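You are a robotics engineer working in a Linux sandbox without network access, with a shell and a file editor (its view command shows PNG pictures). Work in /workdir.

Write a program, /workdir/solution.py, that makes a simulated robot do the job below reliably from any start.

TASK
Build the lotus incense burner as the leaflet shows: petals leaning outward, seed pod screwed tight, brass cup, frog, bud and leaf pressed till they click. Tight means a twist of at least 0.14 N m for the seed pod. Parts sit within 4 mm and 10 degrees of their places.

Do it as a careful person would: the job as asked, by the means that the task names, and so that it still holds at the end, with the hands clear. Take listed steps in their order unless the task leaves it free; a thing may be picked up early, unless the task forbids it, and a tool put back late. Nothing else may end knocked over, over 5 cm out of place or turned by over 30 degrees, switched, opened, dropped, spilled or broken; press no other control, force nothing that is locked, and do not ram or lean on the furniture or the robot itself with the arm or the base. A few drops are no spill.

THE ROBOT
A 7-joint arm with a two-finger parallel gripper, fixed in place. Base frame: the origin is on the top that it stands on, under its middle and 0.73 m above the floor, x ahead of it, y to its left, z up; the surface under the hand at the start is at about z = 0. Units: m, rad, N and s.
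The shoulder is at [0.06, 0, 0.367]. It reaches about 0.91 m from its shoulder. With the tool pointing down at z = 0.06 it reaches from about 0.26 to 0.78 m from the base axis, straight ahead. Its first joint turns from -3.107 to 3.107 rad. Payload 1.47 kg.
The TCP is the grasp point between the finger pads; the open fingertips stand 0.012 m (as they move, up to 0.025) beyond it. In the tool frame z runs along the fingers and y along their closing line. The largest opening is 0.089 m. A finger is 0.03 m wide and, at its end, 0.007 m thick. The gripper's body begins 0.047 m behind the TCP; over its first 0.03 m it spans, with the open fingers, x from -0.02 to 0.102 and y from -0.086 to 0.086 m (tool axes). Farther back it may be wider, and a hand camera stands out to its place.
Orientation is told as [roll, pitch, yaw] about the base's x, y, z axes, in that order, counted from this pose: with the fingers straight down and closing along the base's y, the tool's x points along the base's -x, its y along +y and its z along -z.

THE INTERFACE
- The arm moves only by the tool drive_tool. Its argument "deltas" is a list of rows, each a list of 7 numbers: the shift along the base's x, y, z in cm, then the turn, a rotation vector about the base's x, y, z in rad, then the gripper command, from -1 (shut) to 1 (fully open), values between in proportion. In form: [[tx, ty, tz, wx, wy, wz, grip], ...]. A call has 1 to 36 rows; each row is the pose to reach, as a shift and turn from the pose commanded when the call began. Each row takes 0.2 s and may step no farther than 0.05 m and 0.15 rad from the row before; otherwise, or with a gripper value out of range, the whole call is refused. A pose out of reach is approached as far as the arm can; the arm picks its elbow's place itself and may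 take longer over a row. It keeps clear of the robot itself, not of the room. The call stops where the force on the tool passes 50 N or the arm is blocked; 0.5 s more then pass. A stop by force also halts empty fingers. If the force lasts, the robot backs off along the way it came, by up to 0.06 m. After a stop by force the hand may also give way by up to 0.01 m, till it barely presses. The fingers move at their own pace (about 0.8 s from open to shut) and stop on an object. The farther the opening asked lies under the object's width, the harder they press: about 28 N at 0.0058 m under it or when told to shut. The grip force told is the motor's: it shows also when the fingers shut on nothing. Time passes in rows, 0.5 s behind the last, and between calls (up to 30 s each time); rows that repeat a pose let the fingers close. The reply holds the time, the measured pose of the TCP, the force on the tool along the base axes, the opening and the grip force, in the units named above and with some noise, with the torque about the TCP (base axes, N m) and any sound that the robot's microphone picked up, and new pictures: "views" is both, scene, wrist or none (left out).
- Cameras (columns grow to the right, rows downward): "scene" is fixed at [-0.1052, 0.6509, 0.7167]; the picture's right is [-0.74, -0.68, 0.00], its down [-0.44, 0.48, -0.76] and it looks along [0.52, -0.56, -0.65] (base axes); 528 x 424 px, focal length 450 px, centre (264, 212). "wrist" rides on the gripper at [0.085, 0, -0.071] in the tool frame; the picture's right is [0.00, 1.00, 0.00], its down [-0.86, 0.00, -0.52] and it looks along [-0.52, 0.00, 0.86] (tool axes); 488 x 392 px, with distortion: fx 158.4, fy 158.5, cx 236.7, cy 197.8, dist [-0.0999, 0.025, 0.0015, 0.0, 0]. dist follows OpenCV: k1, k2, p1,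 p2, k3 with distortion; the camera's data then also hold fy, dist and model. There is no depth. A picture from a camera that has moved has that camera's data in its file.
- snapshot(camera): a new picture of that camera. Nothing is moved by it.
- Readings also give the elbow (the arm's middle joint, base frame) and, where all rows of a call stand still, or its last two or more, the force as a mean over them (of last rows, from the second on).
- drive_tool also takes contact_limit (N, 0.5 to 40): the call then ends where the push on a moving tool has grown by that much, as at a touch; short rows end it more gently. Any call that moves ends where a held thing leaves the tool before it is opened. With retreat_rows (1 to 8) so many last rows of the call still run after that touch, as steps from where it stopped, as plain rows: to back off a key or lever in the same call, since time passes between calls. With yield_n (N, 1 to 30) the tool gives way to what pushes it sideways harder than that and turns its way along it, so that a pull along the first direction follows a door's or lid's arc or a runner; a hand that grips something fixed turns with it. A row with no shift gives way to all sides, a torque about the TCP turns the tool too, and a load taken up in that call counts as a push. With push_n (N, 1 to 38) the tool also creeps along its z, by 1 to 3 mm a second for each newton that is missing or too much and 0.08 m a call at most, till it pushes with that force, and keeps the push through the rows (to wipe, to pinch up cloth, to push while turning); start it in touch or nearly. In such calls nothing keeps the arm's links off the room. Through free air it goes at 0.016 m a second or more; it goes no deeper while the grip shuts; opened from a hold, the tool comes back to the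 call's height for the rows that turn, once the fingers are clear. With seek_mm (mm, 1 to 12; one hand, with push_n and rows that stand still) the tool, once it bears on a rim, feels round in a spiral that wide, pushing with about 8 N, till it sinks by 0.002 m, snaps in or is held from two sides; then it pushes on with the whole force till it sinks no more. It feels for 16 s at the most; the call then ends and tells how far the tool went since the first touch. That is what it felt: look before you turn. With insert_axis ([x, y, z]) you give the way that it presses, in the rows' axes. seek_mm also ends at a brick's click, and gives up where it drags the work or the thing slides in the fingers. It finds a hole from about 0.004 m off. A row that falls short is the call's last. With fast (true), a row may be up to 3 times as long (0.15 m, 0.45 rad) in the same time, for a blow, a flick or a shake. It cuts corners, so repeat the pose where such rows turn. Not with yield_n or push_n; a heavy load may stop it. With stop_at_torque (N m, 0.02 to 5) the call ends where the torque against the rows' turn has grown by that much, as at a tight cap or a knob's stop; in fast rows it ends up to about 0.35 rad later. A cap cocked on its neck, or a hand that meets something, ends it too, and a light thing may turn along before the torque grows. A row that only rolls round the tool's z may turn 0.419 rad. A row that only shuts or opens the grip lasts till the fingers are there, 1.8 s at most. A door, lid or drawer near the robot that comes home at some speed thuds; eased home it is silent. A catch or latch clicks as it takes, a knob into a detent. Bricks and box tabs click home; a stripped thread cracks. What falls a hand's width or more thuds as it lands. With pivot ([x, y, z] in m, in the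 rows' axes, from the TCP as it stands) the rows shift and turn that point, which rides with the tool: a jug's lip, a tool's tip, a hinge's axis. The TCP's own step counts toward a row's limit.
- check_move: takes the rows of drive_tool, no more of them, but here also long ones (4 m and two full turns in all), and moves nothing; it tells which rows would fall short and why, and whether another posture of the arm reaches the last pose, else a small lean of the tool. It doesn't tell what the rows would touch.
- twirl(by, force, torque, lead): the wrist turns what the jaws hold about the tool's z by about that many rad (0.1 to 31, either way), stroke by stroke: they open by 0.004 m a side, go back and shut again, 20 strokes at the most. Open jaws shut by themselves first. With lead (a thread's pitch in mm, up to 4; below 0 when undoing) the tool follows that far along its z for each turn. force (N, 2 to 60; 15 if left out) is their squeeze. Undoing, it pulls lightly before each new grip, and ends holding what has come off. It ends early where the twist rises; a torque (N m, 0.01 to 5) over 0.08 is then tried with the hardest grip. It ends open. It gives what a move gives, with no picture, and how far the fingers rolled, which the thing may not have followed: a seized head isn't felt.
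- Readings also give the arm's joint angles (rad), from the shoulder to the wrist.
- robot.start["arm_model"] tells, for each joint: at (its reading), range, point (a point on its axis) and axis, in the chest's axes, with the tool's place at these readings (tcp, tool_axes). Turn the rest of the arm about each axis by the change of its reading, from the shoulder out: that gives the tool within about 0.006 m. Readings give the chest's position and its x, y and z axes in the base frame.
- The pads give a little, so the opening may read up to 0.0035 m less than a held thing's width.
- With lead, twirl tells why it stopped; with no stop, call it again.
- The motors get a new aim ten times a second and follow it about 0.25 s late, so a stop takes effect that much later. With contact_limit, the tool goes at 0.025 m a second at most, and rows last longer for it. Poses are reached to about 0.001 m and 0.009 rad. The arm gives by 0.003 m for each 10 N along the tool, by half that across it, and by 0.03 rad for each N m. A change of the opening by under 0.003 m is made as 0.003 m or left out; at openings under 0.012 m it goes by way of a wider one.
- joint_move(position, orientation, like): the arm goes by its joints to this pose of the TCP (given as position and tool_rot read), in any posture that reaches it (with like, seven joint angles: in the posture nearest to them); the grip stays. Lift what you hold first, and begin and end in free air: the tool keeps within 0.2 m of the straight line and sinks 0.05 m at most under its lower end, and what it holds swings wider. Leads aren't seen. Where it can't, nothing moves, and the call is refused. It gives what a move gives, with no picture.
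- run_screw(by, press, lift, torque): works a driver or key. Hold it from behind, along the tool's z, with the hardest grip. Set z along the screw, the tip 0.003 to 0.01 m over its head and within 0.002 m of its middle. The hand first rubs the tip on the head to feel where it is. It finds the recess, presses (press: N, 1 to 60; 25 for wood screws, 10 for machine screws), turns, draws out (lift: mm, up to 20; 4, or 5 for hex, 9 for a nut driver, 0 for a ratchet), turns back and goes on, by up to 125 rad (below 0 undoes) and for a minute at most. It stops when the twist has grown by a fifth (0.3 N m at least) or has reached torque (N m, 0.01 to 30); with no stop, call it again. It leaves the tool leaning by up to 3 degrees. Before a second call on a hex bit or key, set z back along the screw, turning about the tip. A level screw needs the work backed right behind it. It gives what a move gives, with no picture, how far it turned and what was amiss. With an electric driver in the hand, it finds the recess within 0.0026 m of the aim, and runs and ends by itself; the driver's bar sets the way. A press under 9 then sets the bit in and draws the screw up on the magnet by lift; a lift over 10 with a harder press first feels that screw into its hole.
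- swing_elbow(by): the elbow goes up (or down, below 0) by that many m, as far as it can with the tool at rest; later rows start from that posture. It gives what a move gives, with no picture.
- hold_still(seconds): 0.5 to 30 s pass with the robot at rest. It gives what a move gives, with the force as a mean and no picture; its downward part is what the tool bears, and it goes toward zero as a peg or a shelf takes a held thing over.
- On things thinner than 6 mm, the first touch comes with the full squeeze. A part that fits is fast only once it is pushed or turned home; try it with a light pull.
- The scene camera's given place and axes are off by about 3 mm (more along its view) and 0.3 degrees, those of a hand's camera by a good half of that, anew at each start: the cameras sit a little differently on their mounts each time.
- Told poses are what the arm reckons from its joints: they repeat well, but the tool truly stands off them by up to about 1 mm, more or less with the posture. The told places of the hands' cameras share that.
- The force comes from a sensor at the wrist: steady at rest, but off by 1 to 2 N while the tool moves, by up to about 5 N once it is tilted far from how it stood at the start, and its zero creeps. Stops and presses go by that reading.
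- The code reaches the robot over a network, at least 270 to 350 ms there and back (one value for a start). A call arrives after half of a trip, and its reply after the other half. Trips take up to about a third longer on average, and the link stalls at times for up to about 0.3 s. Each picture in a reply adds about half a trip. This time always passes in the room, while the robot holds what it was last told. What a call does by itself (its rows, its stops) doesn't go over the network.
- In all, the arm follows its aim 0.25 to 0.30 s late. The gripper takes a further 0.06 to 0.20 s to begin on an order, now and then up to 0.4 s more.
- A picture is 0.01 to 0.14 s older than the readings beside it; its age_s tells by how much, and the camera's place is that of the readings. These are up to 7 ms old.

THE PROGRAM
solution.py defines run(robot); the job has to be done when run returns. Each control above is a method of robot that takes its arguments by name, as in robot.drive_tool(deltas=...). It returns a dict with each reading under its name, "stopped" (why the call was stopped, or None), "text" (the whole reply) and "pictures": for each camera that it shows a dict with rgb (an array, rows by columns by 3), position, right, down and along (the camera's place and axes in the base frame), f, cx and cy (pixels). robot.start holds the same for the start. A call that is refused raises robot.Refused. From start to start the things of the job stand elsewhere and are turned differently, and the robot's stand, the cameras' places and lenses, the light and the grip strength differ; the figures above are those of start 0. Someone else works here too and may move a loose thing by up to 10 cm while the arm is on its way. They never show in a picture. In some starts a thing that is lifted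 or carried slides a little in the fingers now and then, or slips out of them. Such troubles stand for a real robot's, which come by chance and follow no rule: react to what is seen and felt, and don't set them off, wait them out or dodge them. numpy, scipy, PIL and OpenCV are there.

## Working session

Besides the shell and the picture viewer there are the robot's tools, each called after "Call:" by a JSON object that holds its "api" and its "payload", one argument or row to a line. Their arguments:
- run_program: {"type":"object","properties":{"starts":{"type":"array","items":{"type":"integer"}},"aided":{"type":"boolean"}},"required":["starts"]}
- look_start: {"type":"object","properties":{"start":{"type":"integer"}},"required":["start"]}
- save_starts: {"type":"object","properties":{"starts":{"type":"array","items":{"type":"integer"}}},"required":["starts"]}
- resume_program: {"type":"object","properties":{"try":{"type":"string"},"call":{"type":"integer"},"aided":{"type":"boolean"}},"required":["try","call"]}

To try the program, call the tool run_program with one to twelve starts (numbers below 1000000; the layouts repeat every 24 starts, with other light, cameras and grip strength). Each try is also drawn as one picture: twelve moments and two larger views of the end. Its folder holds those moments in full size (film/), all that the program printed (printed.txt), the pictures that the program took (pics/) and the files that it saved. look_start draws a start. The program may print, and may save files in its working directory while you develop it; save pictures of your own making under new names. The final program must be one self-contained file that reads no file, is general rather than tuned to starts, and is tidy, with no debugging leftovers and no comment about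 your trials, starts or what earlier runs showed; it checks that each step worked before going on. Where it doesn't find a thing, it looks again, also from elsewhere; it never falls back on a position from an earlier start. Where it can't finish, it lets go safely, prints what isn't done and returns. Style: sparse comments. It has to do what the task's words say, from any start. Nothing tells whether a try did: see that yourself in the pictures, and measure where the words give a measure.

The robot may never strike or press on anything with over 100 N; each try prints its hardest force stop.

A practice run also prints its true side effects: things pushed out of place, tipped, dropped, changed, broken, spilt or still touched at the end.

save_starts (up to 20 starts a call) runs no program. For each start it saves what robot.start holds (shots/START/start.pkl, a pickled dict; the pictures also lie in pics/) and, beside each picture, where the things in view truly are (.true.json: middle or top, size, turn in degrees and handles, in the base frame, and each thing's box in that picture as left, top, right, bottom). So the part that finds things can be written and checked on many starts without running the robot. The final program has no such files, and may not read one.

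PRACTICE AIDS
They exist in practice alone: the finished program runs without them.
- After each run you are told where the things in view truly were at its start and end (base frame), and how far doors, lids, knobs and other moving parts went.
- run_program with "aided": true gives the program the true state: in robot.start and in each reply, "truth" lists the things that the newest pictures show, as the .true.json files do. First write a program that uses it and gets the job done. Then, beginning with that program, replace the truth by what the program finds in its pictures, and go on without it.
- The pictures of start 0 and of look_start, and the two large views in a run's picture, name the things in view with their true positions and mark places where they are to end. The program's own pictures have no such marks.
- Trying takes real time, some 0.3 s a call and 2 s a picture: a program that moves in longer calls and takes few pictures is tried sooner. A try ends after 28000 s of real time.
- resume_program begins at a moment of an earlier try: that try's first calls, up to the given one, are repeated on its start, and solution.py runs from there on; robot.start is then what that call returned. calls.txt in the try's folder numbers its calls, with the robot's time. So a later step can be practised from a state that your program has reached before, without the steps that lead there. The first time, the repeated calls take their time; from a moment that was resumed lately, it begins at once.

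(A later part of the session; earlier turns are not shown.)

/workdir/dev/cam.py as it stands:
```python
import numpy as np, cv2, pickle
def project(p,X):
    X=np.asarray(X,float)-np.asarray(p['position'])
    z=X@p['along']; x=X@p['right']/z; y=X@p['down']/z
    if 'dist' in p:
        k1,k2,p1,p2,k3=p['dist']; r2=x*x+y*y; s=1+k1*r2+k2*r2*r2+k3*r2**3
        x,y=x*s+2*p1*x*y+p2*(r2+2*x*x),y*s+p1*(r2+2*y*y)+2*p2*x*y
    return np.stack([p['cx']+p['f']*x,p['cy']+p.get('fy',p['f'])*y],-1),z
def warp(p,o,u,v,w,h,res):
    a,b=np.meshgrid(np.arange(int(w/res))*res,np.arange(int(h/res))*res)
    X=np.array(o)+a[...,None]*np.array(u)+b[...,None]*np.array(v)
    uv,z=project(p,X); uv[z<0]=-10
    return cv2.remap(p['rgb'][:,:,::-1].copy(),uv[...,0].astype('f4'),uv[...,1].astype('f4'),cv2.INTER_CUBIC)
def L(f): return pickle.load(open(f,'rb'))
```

```bash
cd /workdir; ls -la . dev runs shots | head -120
```

```text
.:
total 44
drwxr-xr-x  8 agent agent 4096 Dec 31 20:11 .
drwxr-xr-x 22 root  root  4096 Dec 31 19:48 ..
drwxr-xr-x  2 agent agent 4096 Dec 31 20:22 dev
drwxr-xr-x  2 agent agent 4096 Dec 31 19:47 pics
drwxr-xr-x 11 agent agent 4096 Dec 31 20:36 runs
drwxr-xr-x 26 agent agent 4096 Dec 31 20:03 shots
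-rw-r--r--  1 agent agent 7512 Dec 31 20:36 solution.py
drwxr-xr-x  3 agent agent 4096 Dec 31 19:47 start0
drwxr-xr-x  2 agent agent 4096 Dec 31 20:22 view

dev:
total 48
drwxr-xr-x 2 agent agent 4096 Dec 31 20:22 .
drwxr-xr-x 8 agent agent 4096 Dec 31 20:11 ..
-rw-r--r-- 1 agent agent 4993 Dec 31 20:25 base.py
-rw-r--r-- 1 agent agent  744 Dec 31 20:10 cam.py
-rw-r--r-- 1 agent agent 5412 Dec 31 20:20 fit.py
-rw-r--r-- 1 agent agent 3751 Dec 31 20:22 fitdish.py
-rw-r--r-- 1 agent agent 3502 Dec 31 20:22 fitpetal.py
-rw-r--r-- 1 agent agent  503 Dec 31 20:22 petal_p.cal
-rw-r--r-- 1 agent agent  503 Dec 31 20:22 petal_w.cal
-rw-r--r-- 1 agent agent  968 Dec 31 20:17 sheet.py

runs:
total 44
drwxr-xr-x 11 agent agent 4096 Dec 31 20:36 .
drwxr-xr-x  8 agent agent 4096 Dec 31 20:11 ..
drwxr-xr-x  3 agent agent 4096 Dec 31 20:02 002_start1
drwxr-xr-x  4 agent agent 4096 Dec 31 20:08 004_start0
drwxr-xr-x  4 agent agent 4096 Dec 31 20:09 005_start0
drwxr-xr-x  4 agent agent 4096 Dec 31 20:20 006_start10
drwxr-xr-x  4 agent agent 4096 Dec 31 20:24 007_start10
drwxr-xr-x  4 agent agent 4096 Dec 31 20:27 008_start10
drwxr-xr-x  4 agent agent 4096 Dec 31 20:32 009_start10
drwxr-xr-x  4 agent agent 4096 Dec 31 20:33 010_start10
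drwxr-xr-x  4 agent agent 4096 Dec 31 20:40 011_start10

shots:
total 104
drwxr-xr-x 26 agent agent 4096 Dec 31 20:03 .
drwxr-xr-x  8 agent agent 4096 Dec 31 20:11 ..
drwxr-xr-x  3 agent agent 4096 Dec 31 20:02 0
drwxr-xr-x  3 agent agent 4096 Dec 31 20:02 1
drwxr-xr-x  3 agent agent 4096 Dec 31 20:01 10
drwxr-xr-x  3 agent agent 4096 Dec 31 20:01 11
drwxr-xr-x  3 agent agent 4096 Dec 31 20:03 12
drwxr-xr-x  3 agent agent 4096 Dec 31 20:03 13
drwxr-xr-x  3 agent agent 4096 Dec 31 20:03 14
drwxr-xr-x  3 agent agent 4096 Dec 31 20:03 15
drwxr-xr-x  3 agent agent 4096 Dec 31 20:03 16
drwxr-xr-x  3 agent agent 4096 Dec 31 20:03 17
drwxr-xr-x  3 agent agent 4096 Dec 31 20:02 18
drwxr-xr-x  3 agent agent 4096 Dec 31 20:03 19
drwxr-xr-x  3 agent agent 4096 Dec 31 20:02 2
drwxr-xr-x  3 agent agent 4096 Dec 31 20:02 20
drwxr-xr-x  3 agent agent 4096 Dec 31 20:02 21
drwxr-xr-x  3 agent agent 4096 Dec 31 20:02 22
drwxr-xr-x  3 agent agent 4096 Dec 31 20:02 23
drwxr-xr-x  3 agent agent 4096 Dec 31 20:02 3
drwxr-xr-x  3 agent agent 4096 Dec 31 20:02 4
drwxr-xr-x  3 agent agent 4096 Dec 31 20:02 5
drwxr-xr-x  3 agent agent 4096 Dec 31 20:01 6
drwxr-xr-x  3 agent agent 4096 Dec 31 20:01 7
drwxr-xr-x  3 agent agent 4096 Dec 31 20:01 8
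drwxr-xr-x  3 agent agent 4096 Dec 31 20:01 9
```

```bash
cd /workdir; cat dev/base.py; cat dev/fit.py
```

```text
import numpy as np, cv2, pickle, json
from scipy.spatial.transform import Rotation as Rot
R0=np.diag([-1.,1.,-1.])
def toolR(r): return Rot.from_euler('xyz',r['tool_rot']).as_matrix()@R0
def rot(v): return Rot.from_rotvec(v).as_matrix()
class Arm:
    def __init__(s,robot):
        s.r=robot; s.last=robot.start; s.p=np.array(robot.start['position'],float); s.R=toolR(robot.start); s.g=1.0; s.n=0
    def go(s,p=None,R=None,g=None,views=None,step=0.04,hold=1,**kw):
        p=s.p if p is None else np.array(p,float); R=s.R if R is None else R; g=s.g if g is None else g
        w=Rot.from_matrix(R@s.R.T).as_rotvec(); d=p-s.p
        n=max(1,int(np.ceil(max(np.linalg.norm(d)/step,np.linalg.norm(w)/0.13))))
        if n>34:
            s.go(s.p+d/2,rot(w/2)@s.R,g,step=step); return s.go(p,R,g,views,step,hold,**kw)
        rows=[list(d*100*min(k,n)/n)+list(w*min(k,n)/n)+[g] for k in range(1,n+1+hold)]
        if views: kw['views']=views
        r=s.r.drive_tool(deltas=[[float(x) for x in q] for q in rows],**kw)
        s.last=r; s.g=g
        if r['stopped']:
            s.p=np.array(r['position']); s.R=toolR(r)
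        else: s.p=p; s.R=R
        e=np.linalg.norm(np.array(r['position'])-p)
        if e>0.004 and not r['stopped']: print('short',round(e,4),r['text'].split('\n')[-1][:150]); s.p=np.array(r['position']); s.R=toolR(r)
        return r
    def keep(s,r,name):
        pickle.dump({k:v for k,v in r.items()},open(f'{name}.pkl','wb'))
CAMP=np.array([0.085,0,-0.071]); CAMR=np.array([[0,1,0],[-0.8555,0,-0.5178],[-0.5178,0,0.8555]]).T
def cam_pose(eye,at,up):
    eye=np.array(eye,float); a=np.array(at)-eye; a/=np.linalg.norm(a)
    d=np.array(up,float); d-=a*(d@a); d/=np.linalg.norm(d)
    C=np.stack([np.cross(d,a),d,a],1)
    R=C@CAMR.T
    R=Rot.from_matrix(R).as_matrix()
    return eye-R@CAMP,R
class Kin:
    def __init__(s,start):
        m=start['arm_model']; s.at=np.array(m['at']); s.lim=np.array(m['range'])
        c=np.array(start['chest position'])
        s.pt=np.array(m['point'])+c; s.ax=np.array(m['axis']); s.ax/=np.linalg.norm(s.ax,axis=1)[:,None]
        s.tcp=np.array(m['tcp'])+c; s.R=Rot.from_matrix(np.array(m['tool_axes']).T).as_matrix()
    def fk(s,q):
        R=np.eye(3); t=np.zeros(3); P=[]; A=[]
        for i in range(7):
            P.append(R@s.pt[i]+t); A.append(R@s.ax[i])
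            Q=cv2.Rodrigues(s.ax[i]*(q[i]-s.at[i]))[0]
            t=t+R@(s.pt[i]-Q@s.pt[i]); R=R@Q
        return R@s.tcp+t,R@s.R,np.array(P),np.array(A)
    def ik(s,p,R,q,it=60):
        q=np.array(q,float)
        for k in range(it):
            x,Q,P,A=s.fk(q)
            e=np.r_[p-x,0.25*cv2.Rodrigues(R@Q.T)[0].ravel()]
            if np.abs(e).max()<2e-4: return q
            J=np.vstack([np.cross(A,x-P).T,0.25*A.T])
            dq=J.T@np.linalg.solve(J@J.T+1e-4*np.eye(6),e)
            dq*=min(1,0.4/np.abs(dq).max())
            q=np.clip(q+dq,s.lim[:,0]+0.03,s.lim[:,1]-0.03)
        return None
    def best(s,p,R):
        az=np.arctan2(p[1],p[0]-0.06); out=[]
        for j7 in (-2,0,2):
            q=s.ik(p,R,[az,0,0,2.2,0,0.9,j7])
            if q is not None: out.append((abs(q[2])+abs(q[4])*0.5+0.1*abs(q[6]),list(q)))
        return min(out)[1] if out else None
def rpy(R): return [float(x) for x in Rot.from_matrix(R@R0.T).as_euler('xyz')]
def jump(A,K,p,R):
    q=K.best(np.array(p),R)
    kw={'like':[float(x) for x in q]} if q is not None else {}
    r=A.r.joint_move(position=[float(x) for x in p],orientation=rpy(R),**kw)
    A.p=np.array(p,float); A.R=R; A.last=r
    return r
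def view_pose(target,az,tilt,dist,beta):
    # ray heads toward azimuth az, tilted from straight down
    R=rot([0,0,az])@rot([0,-(tilt-beta),0])@R0
    d=R@np.array([-np.sin(beta),0,np.cos(beta)])
    return np.array(target)-d*dist-R@CAMP,R
def survey(robot,jobs):
    A=Arm(robot); K=Kin(robot.start); k=0
    A.go(A.p+[0,0,0.05])
    for name,target,views in jobs:
        for az,tilt,dist,beta in views:
            p,R=view_pose(target,np.radians(az),np.radians(tilt),dist,np.radians(beta))
            hi=p.copy(); hi[2]=max(0.24,p[2])
            if K.best(p,R) is None: print('no ik',name,az,tilt); continue
            try: jump(A,K,hi,R)
            except robot.Refused as e: print('refused',name,az,tilt,str(e)[:100]); continue
            r=A.go(p,R,views='wrist'); A.keep(r,f'{name}_{k}'); k+=1
            A.go(hi)

def G(w): return float(np.clip(w/0.0445-1,-1,1))
def brief(tag,r):
    extra=[l[:160] for l in r['text'].split('\n') if not l.startswith(('t:','position','tool_rot','contact_f','mean f','torque','grip_w','grasp_f','joint','elbow','chest'))]
    print(tag,'p',r['position'],'F',r['contact_force'],'T',r['torque'],'w',r['grip_width'],r['grasp_force'],extra)
def near(r,p,name='',show=True):
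    ts=[t for t in r.get('truth') or [] if name in t['name']]
    if ts:
        t=min(ts,key=lambda t:np.linalg.norm(np.array(t['centre'])-p))
        if show: print('   ',t['name'],t['centre'],t['yaw'],t['tilt'])
        return t
import numpy as np, cv2, pickle
from scipy.interpolate import PchipInterpolator as Pchip
def rot(v): return cv2.Rodrigues(np.asarray(v,float))[0]
def unit(v): return v/(np.linalg.norm(v,axis=-1,keepdims=True)+1e-12)
def pose(R=np.eye(3),p=(0,0,0)):
    T=np.eye(4); T[:3,:3]=R; T[:3,3]=p; return T
def twist(d): return pose(rot(d[3:6]),d[:3])
def put(T,X): return np.asarray(X)@T[:3,:3].T+T[:3,3]
inv=np.linalg.inv
class View:
    def __init__(s,p):
        s.rgb=p['rgb']; s.img=p['rgb'].astype('f4')
        C=np.stack([p['right'],p['down'],p['along']],1); u,_,vt=np.linalg.svd(C)
        s.told=pose(u@vt,p['position']); s.T=s.told
        s.k=np.array([p['f'],p.get('fy',p['f']),p['cx'],p['cy'],*p.get('dist',[0]*5)][:8],float)
    def px(s,X,T=None,k=None):
        T=s.T if T is None else T
        fx,fy,cx,cy,k1,k2,p1,p2=s.k if k is None else k
        Y=(np.asarray(X)-T[:3,3])@T[:3,:3]; z=np.maximum(Y[...,2],1e-3)
        x,y=Y[...,0]/z,Y[...,1]/z; r2=x*x+y*y; g=1+k1*r2+k2*r2*r2
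        return np.stack([cx+fx*(x*g+2*p1*x*y+p2*(r2+2*x*x)),cy+fy*(y*g+p1*(r2+2*y*y)+2*p2*x*y)],-1)
    def at(s,uv,img=None):
        uv=np.clip(uv,-1e4,1e4).astype('f4')
        return cv2.remap(s.img if img is None else img,uv[...,0],uv[...,1],cv2.INTER_CUBIC,borderMode=cv2.BORDER_REPLICATE)
class Shape:
    def __init__(s,*grids):
        s.grids=grids; M=[]
        for k,g in enumerate(grids):
            h=np.roll(g,-1,1)
            n=unit(np.cross(h[:-1]-g[1:],h[1:]-g[:-1]))
            for a,b,n1,n2 in ((g[1:-1],h[1:-1],n[:-1],n[1:]),(g[:-1],g[1:],np.roll(n,1,1),n)):
                M.append(np.concatenate([(a+b)/2,b-a,n1,n2,np.full(a.shape[:2]+(1,),k)],-1).reshape(-1,13))
        M=np.vstack(M); s.mid,s.vec,s.n1,s.n2,s.part=M[:,:3],M[:,3:6],M[:,6:9],M[:,9:12],M[:,12].astype(int)
    def draw(s,v,T,mask,o,z,val=1):
        for g in s.grids:
            q=np.round((v.px(put(T,g))-o)*z*16).astype('i4')
            for i in range(len(q)-1): cv2.fillConvexPoly(mask,cv2.convexHull(q[i:i+2].reshape(-1,2)),val,shift=4)
    def outline(s,v,T):
        d=unit(s.mid-put(inv(T),v.T[:3,3])); f1=(s.n1*d).sum(1); f2=(s.n2*d).sum(1)
        i=np.flatnonzero(f1*f2<0)
        n=unit(np.abs(f2[i,None])*s.n1[i]+np.abs(f1[i,None])*s.n2[i])
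        t=unit(np.cross(d[i],n))
        uv=v.px(put(T,s.mid[i])); tt=v.px(put(T,s.mid[i]+1e-4*t))-uv; nn=v.px(put(T,s.mid[i]+1e-4*n))-uv
        w=np.abs((s.vec[i]*t).sum(1))*np.linalg.norm(tt,axis=1)*1e4
        m=unit(tt[:,::-1]*[1,-1]); m*=np.sign((m*nn).sum(1))[:,None]
        o=uv.min(0)-6; z=3; sz=np.minimum((uv.max(0)+6-o)*z,2500).astype(int)
        mask=np.zeros(sz[::-1],'u1'); s.draw(v,T,mask,o,z)
        q=np.clip(np.round((uv+1.0*m-o)*z).astype(int),0,sz-1)
        ok=(mask[q[:,1],q[:,0]]==0)&(w>0.15)
        return i[ok],uv[ok],m[ok],w[ok]
def resample(P,step):
    P=np.array(P,float); out=[P[0]]
    for a,b in zip(P[:-1],P[1:]):
        n=max(1,int(np.ceil(np.linalg.norm(b-a)/step-1e-9))); out+=[a+(b-a)*k/n for k in range(1,n+1)]
    return np.array(out)
def lathe(prof,n=32,step=2.0,counts=None):
    P=np.array(prof,float)
    if counts is None: P=resample(P,step)
    else: P=np.vstack([P[:1]]+[a+(b-a)*np.arange(1,c+1)[:,None]/c for a,b,c in zip(P[:-1],P[1:],counts)])
    a=np.arange(n)*2*np.pi/n; r=P[:,:1]*(1+(np.pi/n)**2/3)
    return np.stack([r*np.cos(a),r*np.sin(a),P[:,1:]+0*a],-1)/1000
def box(sx,sy,z0,z1,nx=3,ny=6,nz=6):
    c=np.array([(1,-1),(1,1),(-1,1),(-1,-1),(1,-1)])*[sx/2,sy/2]
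    ring=np.vstack([a+(b-a)*np.arange(k)[:,None]/k for a,b,k in zip(c[:-1],c[1:],(ny,nx,ny,nx))])
    zs=np.r_[z0,np.linspace(z0,z1,nz+1),z1]; sc=np.r_[0.01,np.ones(nz+1),0.01]
    return np.concatenate([ring*sc[:,None,None],zs[:,None,None]+0*ring[:,:1]],-1)/1000
def edges(v,uv,m,reach,sign=None):
    t=np.arange(-reach-2,reach+2.01,0.5)
    q=uv[:,None]+t[:,None]*m[:,None]; s=m[:,None,::-1]*[0.7,-0.7]
    P=(v.at(q)+v.at(q+s)+v.at(q-s))/3
    G=P[:,2:]-P[:,:-2]; t=t[1:-1]
    if sign is None:
        L=G.mean(-1,keepdims=True); g=np.sqrt(L[...,0]**2+3*((G-L)**2).sum(-1))
    else: g=np.maximum(G@np.array(sign,'f4'),0)
    pk=(g[:,1:-1]>=g[:,2:])&(g[:,1:-1]>g[:,:-2])&(np.abs(t[1:-1])<=reach)
    sc=pk*g[:,1:-1]*np.exp(-0.5*(t[1:-1]/reach)**2)
    k=sc.argmax(1)+1; r=np.arange(len(k)); a,b,c=g[r,k-1],g[r,k],g[r,k+1]
    off=t[k]+0.25*(a-c)/np.minimum(a-2*b+c,-1e-6)
    h,w=v.img.shape[:2]; inside=(uv>4).all(1)&(uv[:,0]<w-5)&(uv[:,1]<h-5)
    st=b*(sc.max(1)>0)*inside
    return np.where(st>0,off,0),st
def gn(fun,x,prior,x0,scale=0.4,its=3,eps=None):
    x=x.copy(); prior=np.asarray(prior,float)
    for _ in range(its):
        r,w=fun(x)
        J=np.stack([(fun(x+np.eye(len(x))[k]*prior[k]*1e-3)[0]-r)/1e-3 for k in range(len(x))],1)
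        W=w/(1+(r/scale)**2)/0.5**2
        H=J.T@(W[:,None]*J)+np.eye(len(x))
        x-=prior*np.linalg.solve(H,J.T@(W*r)+(x-x0)/prior)
    return x,prior*np.sqrt(np.diag(inv(H)))
def overlay(v,sets,z=5,pad=10):
    allp=np.vstack([s[0] for s in sets]); lo=np.maximum(allp.min(0)-pad,0); hi=np.minimum(allp.max(0)+pad,v.img.shape[1::-1])
    c=(lo+hi)/2; half=(hi-lo).max()/2; N=z; k=N/(2*half)
    M=np.array([[k,0,N/2-k*c[0]],[0,k,N/2-k*c[1]]])
    im=cv2.warpAffine(v.rgb[:,:,::-1].copy(),M,(N,N),flags=cv2.INTER_CUBIC)
    for uv,col in sets:
        for p in uv@M[:,:2].T+M[:,2]: cv2.circle(im,tuple(int(round(x*16)) for x in np.clip(p,-1e4,1e4)),16,col,-1,cv2.LINE_AA,4)
    return im
```

```bash
cd /workdir; cat dev/fitdish.py; cat dev/fitpetal.py; cat dev/sheet.py; ls view runs/006_start10 | head -150
```

```text
import sys; sys.path.insert(0,'/workdir/dev')
from sheet import files,grid,L
from fit import *
np.set_printoptions(precision=2,suppress=True,linewidth=170)
run=sys.argv[1]
V=[View(L(f)['pictures']['wrist']) for f in files(run,'dish')]
names='r_up z_up w_up l_up r_lo z_lo w_lo l_lo R_lo R_up stud_r stud_z gx gy gz gr px py pz pr pegx pegr pegz gR pR hole'.split()
g0=np.array([25.5,41,6,12,46,27,6,16,57,35,3.5,55, 71,55,25,9, 70,-56,25,9, -87,3.2,17,11.5,11.5,4],float)
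def slots(g):
    P=[];N=[]
    for r,z,w,l,a0 in ((*g[0:4],np.pi),(*g[4:8],0)):
        for k in range(5):
            R=rot([0,0,a0+k*2*np.pi/5])
            for sg in (1,-1):
                for u in np.linspace(-.33,.33,5): P.append(R@[r+sg*w/2,u*l,z]); N.append(R@[sg,0,0])
                for u in (-.13,.13): P.append(R@[r+u*w,sg*l/2,z]); N.append(R@[0,sg,0])
    for x,y,z in (g[12:15],g[16:19]):
        for a in np.arange(12)*np.pi/6: P.append([x+g[25]*np.cos(a),y+g[25]*np.sin(a),z]); N.append([np.cos(a),np.sin(a),0])
    return np.array(P)/1000,np.array(N)
def shape(g):
    hub=lathe([(g[8],16),(g[8],g[5]-1.5),(g[8]-.45,g[5]-.45),(g[8]-1.5,g[5]),(g[9],g[5]),(g[9],g[1]-1.5),(g[9]-.45,g[1]-.45),(g[9]-1.5,g[1]),(g[10],g[1]),(g[10],g[11]),(.01,g[11])],96,counts=[6,1,1,2,6,1,1,2,5,1])
    sock=lambda x,y,z,r,R: lathe([(R,14),(r,z-.5),(r-.5,z),(.01,z)],24,counts=[6,1,1])+np.array([x,y,0])/1000
    return Shape(hub,sock(*g[12:16],g[23]),sock(*g[16:20],g[24]),lathe([(g[21],11),(g[21],g[22]),(.01,g[22])],12,counts=[3,1])+[g[20]/1000,0,0])
nv=len(V); ng=len(g0)
x0=np.r_[g0,np.zeros(6+6+8),np.zeros(6*nv)]
prior=np.r_[np.ones(ng)*5,[2e-3]*3,[4e-3]*3,3e-3,3e-3,1e-6,1e-6,1e-6,0.03,[.01,.01,.01,.01,1e-5,1e-5,1e-5,1e-5],np.tile([3e-4]*3+[1e-3]*3,nv)]
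T0=pose(rot([0,0,np.radians(float(sys.argv[4])+90)]),[float(sys.argv[2]),float(sys.argv[3]),0])
def un(x): return x[:ng],x[ng:ng+6],T0@twist(x[ng+6:ng+12]),x[ng+12:ng+20],x[ng+20:].reshape(-1,6)
k0=V[0].k.copy(); x=x0.copy()
for it,reach in enumerate([4,4,4,3,3,3,2,2,1.5,1.5]):
    g,cam,T,dk,dv=un(x); S=shape(g); P,N=slots(g); obs=[]
    for v,d in zip(V,dv):
        v.T=v.told@twist(cam)@twist(d); v.k=k0+dk
        i,uv,m,w=S.outline(v,T); keep=S.mid[i,2]>0.0135; i,uv,m,w=i[keep],uv[keep],m[keep],w[keep]
        o,st=edges(v,uv,m,reach)
        u2=v.px(put(T,P)); tt=v.px(put(T,P+1e-4*np.cross([0,0,1],N)))-u2; m2=unit(tt[:,::-1]*[1,-1]); m2*=np.sign((m2*(v.px(put(T,P+1e-4*N))-u2)).sum(1))[:,None]
        o2,s2=edges(v,u2,m2,min(reach,3),[.33,.33,.33])
        steep=-unit(T[:3,3]-v.T[:3,3])[2]>0.6
        obs.append((i,uv+o[:,None]*m,m,np.minimum(w,2)/2*np.clip(st/20,0,1),u2+o2[:,None]*m2,m2,np.clip(s2/30,0,1)**2*steep))
    cache={}
    def fun(x):
        g,cam,T,dk,dv=un(x); key=g.tobytes()
        if key not in cache: cache[key]=shape(g).mid,slots(g)[0]
        mid,P=cache[key]; R=[];W=[]
        for v,d,(i,q,m,w,q2,m2,w2) in zip(V,dv,obs):
            C=v.told@twist(cam)@twist(d)
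            R+=[((v.px(put(T,mid[i]),C,k0+dk)-q)*m).sum(1),((v.px(put(T,P),C,k0+dk)-q2)*m2).sum(1)]; W+=[w,w2]
        return np.concatenate(R),np.concatenate(W)
    x,sd=gn(fun,x,prior,x0,scale=max(0.3,reach/4),its=2)
    r,w=fun(x); print(it,np.median(np.abs(r[w>.3])))
g,cam,T,dk,dv=un(x)
print(' '.join(f'{n}={a:.2f}({b:.2f})' for n,a,b in zip(names,g,sd)))
print('cam',cam*1000,sd[ng:ng+6]*1000,'\ndish',T[:3,3]*1000,np.degrees(np.arctan2(T[1,0],T[0,0])),'\ndk',dk*[1,1,1,1,1000,1000,1000,1000],sd[ng+12:ng+20]); print(dv.std(0)*1000)
pickle.dump((cam,dk),open(run+'/cam.cal','wb'))
ims=[]
for v,ob in zip(V,obs):
    ims.append(overlay(v,[(v.px(put(T,shape(g).mid[ob[0]])),(0,0,255)),(v.px(put(T,slots(g)[0])),(255,255,0))],520))
cv2.imwrite('/workdir/view/a.png',grid([ims[k] for k in (0,4,6,8,10,13)],3))
import sys; sys.path.insert(0,'/workdir/dev')
from sheet import files,grid,L
from fit import *
from scipy.interpolate import CubicSpline
np.set_printoptions(precision=2,suppress=True,linewidth=170)
run='runs/006_start10'; kind=sys.argv[1]
cam=pickle.load(open(run+'/cam.cal','rb'))[0]
SS=np.array([0,.07,.2,.4,.6,.8,.93,1])
def blade(tab,lean,n=20):
    # rows: along, bow, half width, cup, thickness
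    s=np.r_[0,np.linspace(0,1,33),1]; u,b,w,c,t=[CubicSpline(SS,r)(s)[:,None] for r in tab]
    a=(np.arange(n)+.5)*2*np.pi/n; e=np.r_[.02,np.ones(33),.02][:,None]
    q=np.sin(a); k=np.cos(a); k=np.sign(k)*np.abs(k)**.6
    y=w*q*e; h=b-c*(q*e)**2+t/2*k*e
    return np.stack([u*np.sin(lean)+h*np.cos(lean),y,u*np.cos(lean)-h*np.sin(lean)],-1)/1000
if kind=='w':
    lean=np.radians(39); Lb=60; W=23
    tab=np.array([SS*Lb,[0,.8,2.2,3.4,3.4,2.2,.8,0],[7,12,18.5,23,21,12,4.5,.7],[.3,1,2.5,4,3.5,1.2,.2,0],[4.5,5,5,4.5,4,3.5,3,1.5]])
    tb=[5,15,13]; sets=[('wl',[.032,.463,.006],86,52),('ws',[.246,.519,.037],0,2)]; mid=np.array([18,0,17])/1000
else:
    lean=np.radians(22.5); Lb=55; W=17
    tab=np.array([SS*Lb,[0,.8,2.2,3.4,3.4,2.2,.8,0],[6,9.5,14.5,17,14.5,8.5,3.5,.7],[.3,1,2.5,4,3.5,1.2,.2,0],[4.5,5,5,4.5,4,3.5,3,1.5]])
    tb=[5,11,13]; sets=[('pl',[.310,-.254,.005],-144,69),('ps',[.238,-.085,.039],0,2)]; mid=np.array([9.5,0,19])/1000
def shape(g): return Shape(blade(g[:40].reshape(5,8),lean),box(g[40],g[41],-g[42],g[43]))
V=[];T0=[]
for k,(n,c,yaw,tilt) in enumerate(sets):
    R=rot([0,0,np.radians(yaw)])@rot([0,np.radians(tilt),0]); T0.append(pose(R,np.array(c)-R@mid))
    V+=[(k,View(L(f)['pictures']['wrist'])) for f in files(run,n)]
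ng=44; x0=np.r_[tab.ravel(),tb,0.,np.zeros(12+6*len(V))]
prior=np.r_[[1,.05,.05,.05,.05,.05,.05,1.5],[1.5]*8,[2]*8,[.3,.6,1,1.5,1.5,1,.3,.1],[.7]*8,1,1,.01,.7,([2e-3]*3+[.03]*3)*2,np.tile([2e-4]*3+[5e-4]*3,len(V))]
x=x0.copy()
for it,reach in enumerate([5,5,4,4,3,3,2,2,2,1.5,1.5]):
    S=shape(x[:ng]); obs=[]
    for j,(k,v) in enumerate(V):
        v.T=v.told@twist(cam)@twist(x[ng+12+6*j:][:6]); T=T0[k]@twist(x[ng+6*k:][:6])
        i,uv,m,w=S.outline(v,T)
        if k==1: keep=(S.part[i]==0)&(S.mid[i,2]>0.002); i,uv,m,w=i[keep],uv[keep],m[keep],w[keep]
        o,st=edges(v,uv,m,reach); obs.append((i,uv+o[:,None]*m,m,np.minimum(w,2)/2*np.clip(st/20,0,1)**2))
    cache={}
    def fun(x):
        key=x[:ng].tobytes()
        if key not in cache: cache[key]=shape(x[:ng]).mid
        mid_=cache[key]; R=[];W=[]
        for j,((k,v),(i,q,m,w)) in enumerate(zip(V,obs)):
            R.append(((v.px(put(T0[k]@twist(x[ng+6*k:][:6]),mid_[i]),v.told@twist(cam)@twist(x[ng+12+6*j:][:6]))-q)*m).sum(1)); W.append(w)
        return np.concatenate(R),np.concatenate(W)
    x,sd=gn(fun,x,prior,x0,scale=max(0.3,reach/4),its=2)
r,w=fun(x); print('res',np.median(np.abs(r[w>.3])))
print(repr(x[:40].reshape(5,8)),x[40:44],sd[40:44])
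S=shape(x[:ng]); P=np.vstack([g.reshape(-1,3) for g in S.grids]); print('bbox',P.min(0)*1000,P.max(0)*1000)
for k in range(2):
    T=T0[k]@twist(x[ng+6*k:][:6]); Q=put(T,P); print('tilt',np.degrees(np.arccos(T[2,2])),'origin',T[:3,3]*1000,'mid',put(T,(P.min(0)+P.max(0))/2)*1000,'zmin',Q[:,2].min()*1000,Q[:,2].max()*1000,'widest',put(T,P[P[:,1].argmax()])*1000,P[P[:,1].argmax()]*1000)
pickle.dump(x[:ng],open(f'dev/petal_{kind}.cal','wb'))
ims=[overlay(v,[(v.px(put(T0[k]@twist(x[ng+6*k:][:6]),S.mid[ob[0]])),(0,0,255))],260,5) for (k,v),ob in zip(V,obs)]
cv2.imwrite(f'/workdir/view/{kind}.png',grid(ims[1:],6))
import sys; sys.path.insert(0,'/workdir/dev')
from cam import *
import glob,re
def files(run,name): return sorted(glob.glob(f'{run}/{name}_*.pkl'),key=lambda f:int(re.findall(r'_(\d+)\.pkl',f)[0]))
def virt(p,target,half,n=400):
    t=np.array(target,float); d=t-p['position']; d/=np.linalg.norm(d)
    up=np.array([0,0,1.]) if d[2]>-0.93 else np.array([1.,0,0])
    u=np.cross(d,up); u/=np.linalg.norm(u); v=np.cross(d,u)
    return warp(p,t-half*u-half*v,u,v,2*half+1e-9,2*half+1e-9,2*half/n)[:n,:n]
def grid(ims,c):
    ims=list(ims)
    while len(ims)%c: ims.append(np.zeros_like(ims[0]))
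    return np.vstack([np.hstack(ims[i:i+c]) for i in range(0,len(ims),c)])
def sheet(run,name,target,half,n=400):
    out=[]
    for f in files(run,name):
        im=virt(L(f)['pictures']['wrist'],target,half,n)
        im=np.clip(255*(im/255.)**0.75,0,255).astype('u1')
        cv2.putText(im,f.split('/')[-1][:-4],(3,15),0,0.5,(0,255,255),1); out.append(im)
    return out
runs/006_start10:
bud_62.pkl
bud_63.pkl
bud_64.pkl
calls.txt
cam.cal
cone_60.pkl
cone_61.pkl
cup_58.pkl
cup_59.pkl
dish_0.pkl
dish_1.pkl
dish_10.pkl
dish_11.pkl
dish_12.pkl
dish_13.pkl
dish_14.pkl
dish_2.pkl
dish_3.pkl
dish_4.pkl
dish_5.pkl
dish_6.pkl
dish_7.pkl
dish_8.pkl
dish_9.pkl
film
film.png
frog_48.pkl
frog_49.pkl
frog_50.pkl
frog_51.pkl
frog_52.pkl
frog_53.pkl
leaf_65.pkl
leaf_66.pkl
leaf_67.pkl
pics
pl_37.pkl
pl_38.pkl
pl_39.pkl
pl_40.pkl
pl_41.pkl
pl_42.pkl
pl_43.pkl
pl_44.pkl
pl_45.pkl
pl_46.pkl
pl_47.pkl
pod_54.pkl
pod_55.pkl
pod_56.pkl
pod_57.pkl
printed.txt
ps_23.pkl
ps_24.pkl
ps_25.pkl
solution.py
wl_26.pkl
wl_27.pkl
wl_28.pkl
wl_29.pkl
wl_30.pkl
wl_31.pkl
wl_32.pkl
wl_33.pkl
wl_34.pkl
wl_35.pkl
wl_36.pkl
ws_15.pkl
ws_16.pkl
ws_17.pkl
ws_18.pkl
ws_19.pkl
ws_20.pkl
ws_21.pkl
ws_22.pkl

view:
a.png
b.png
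c.png
leaflet.png
p.png
s0.png
sc0.png
sc1.png
sc2.png
sc3.png
w.png
w0.png
```

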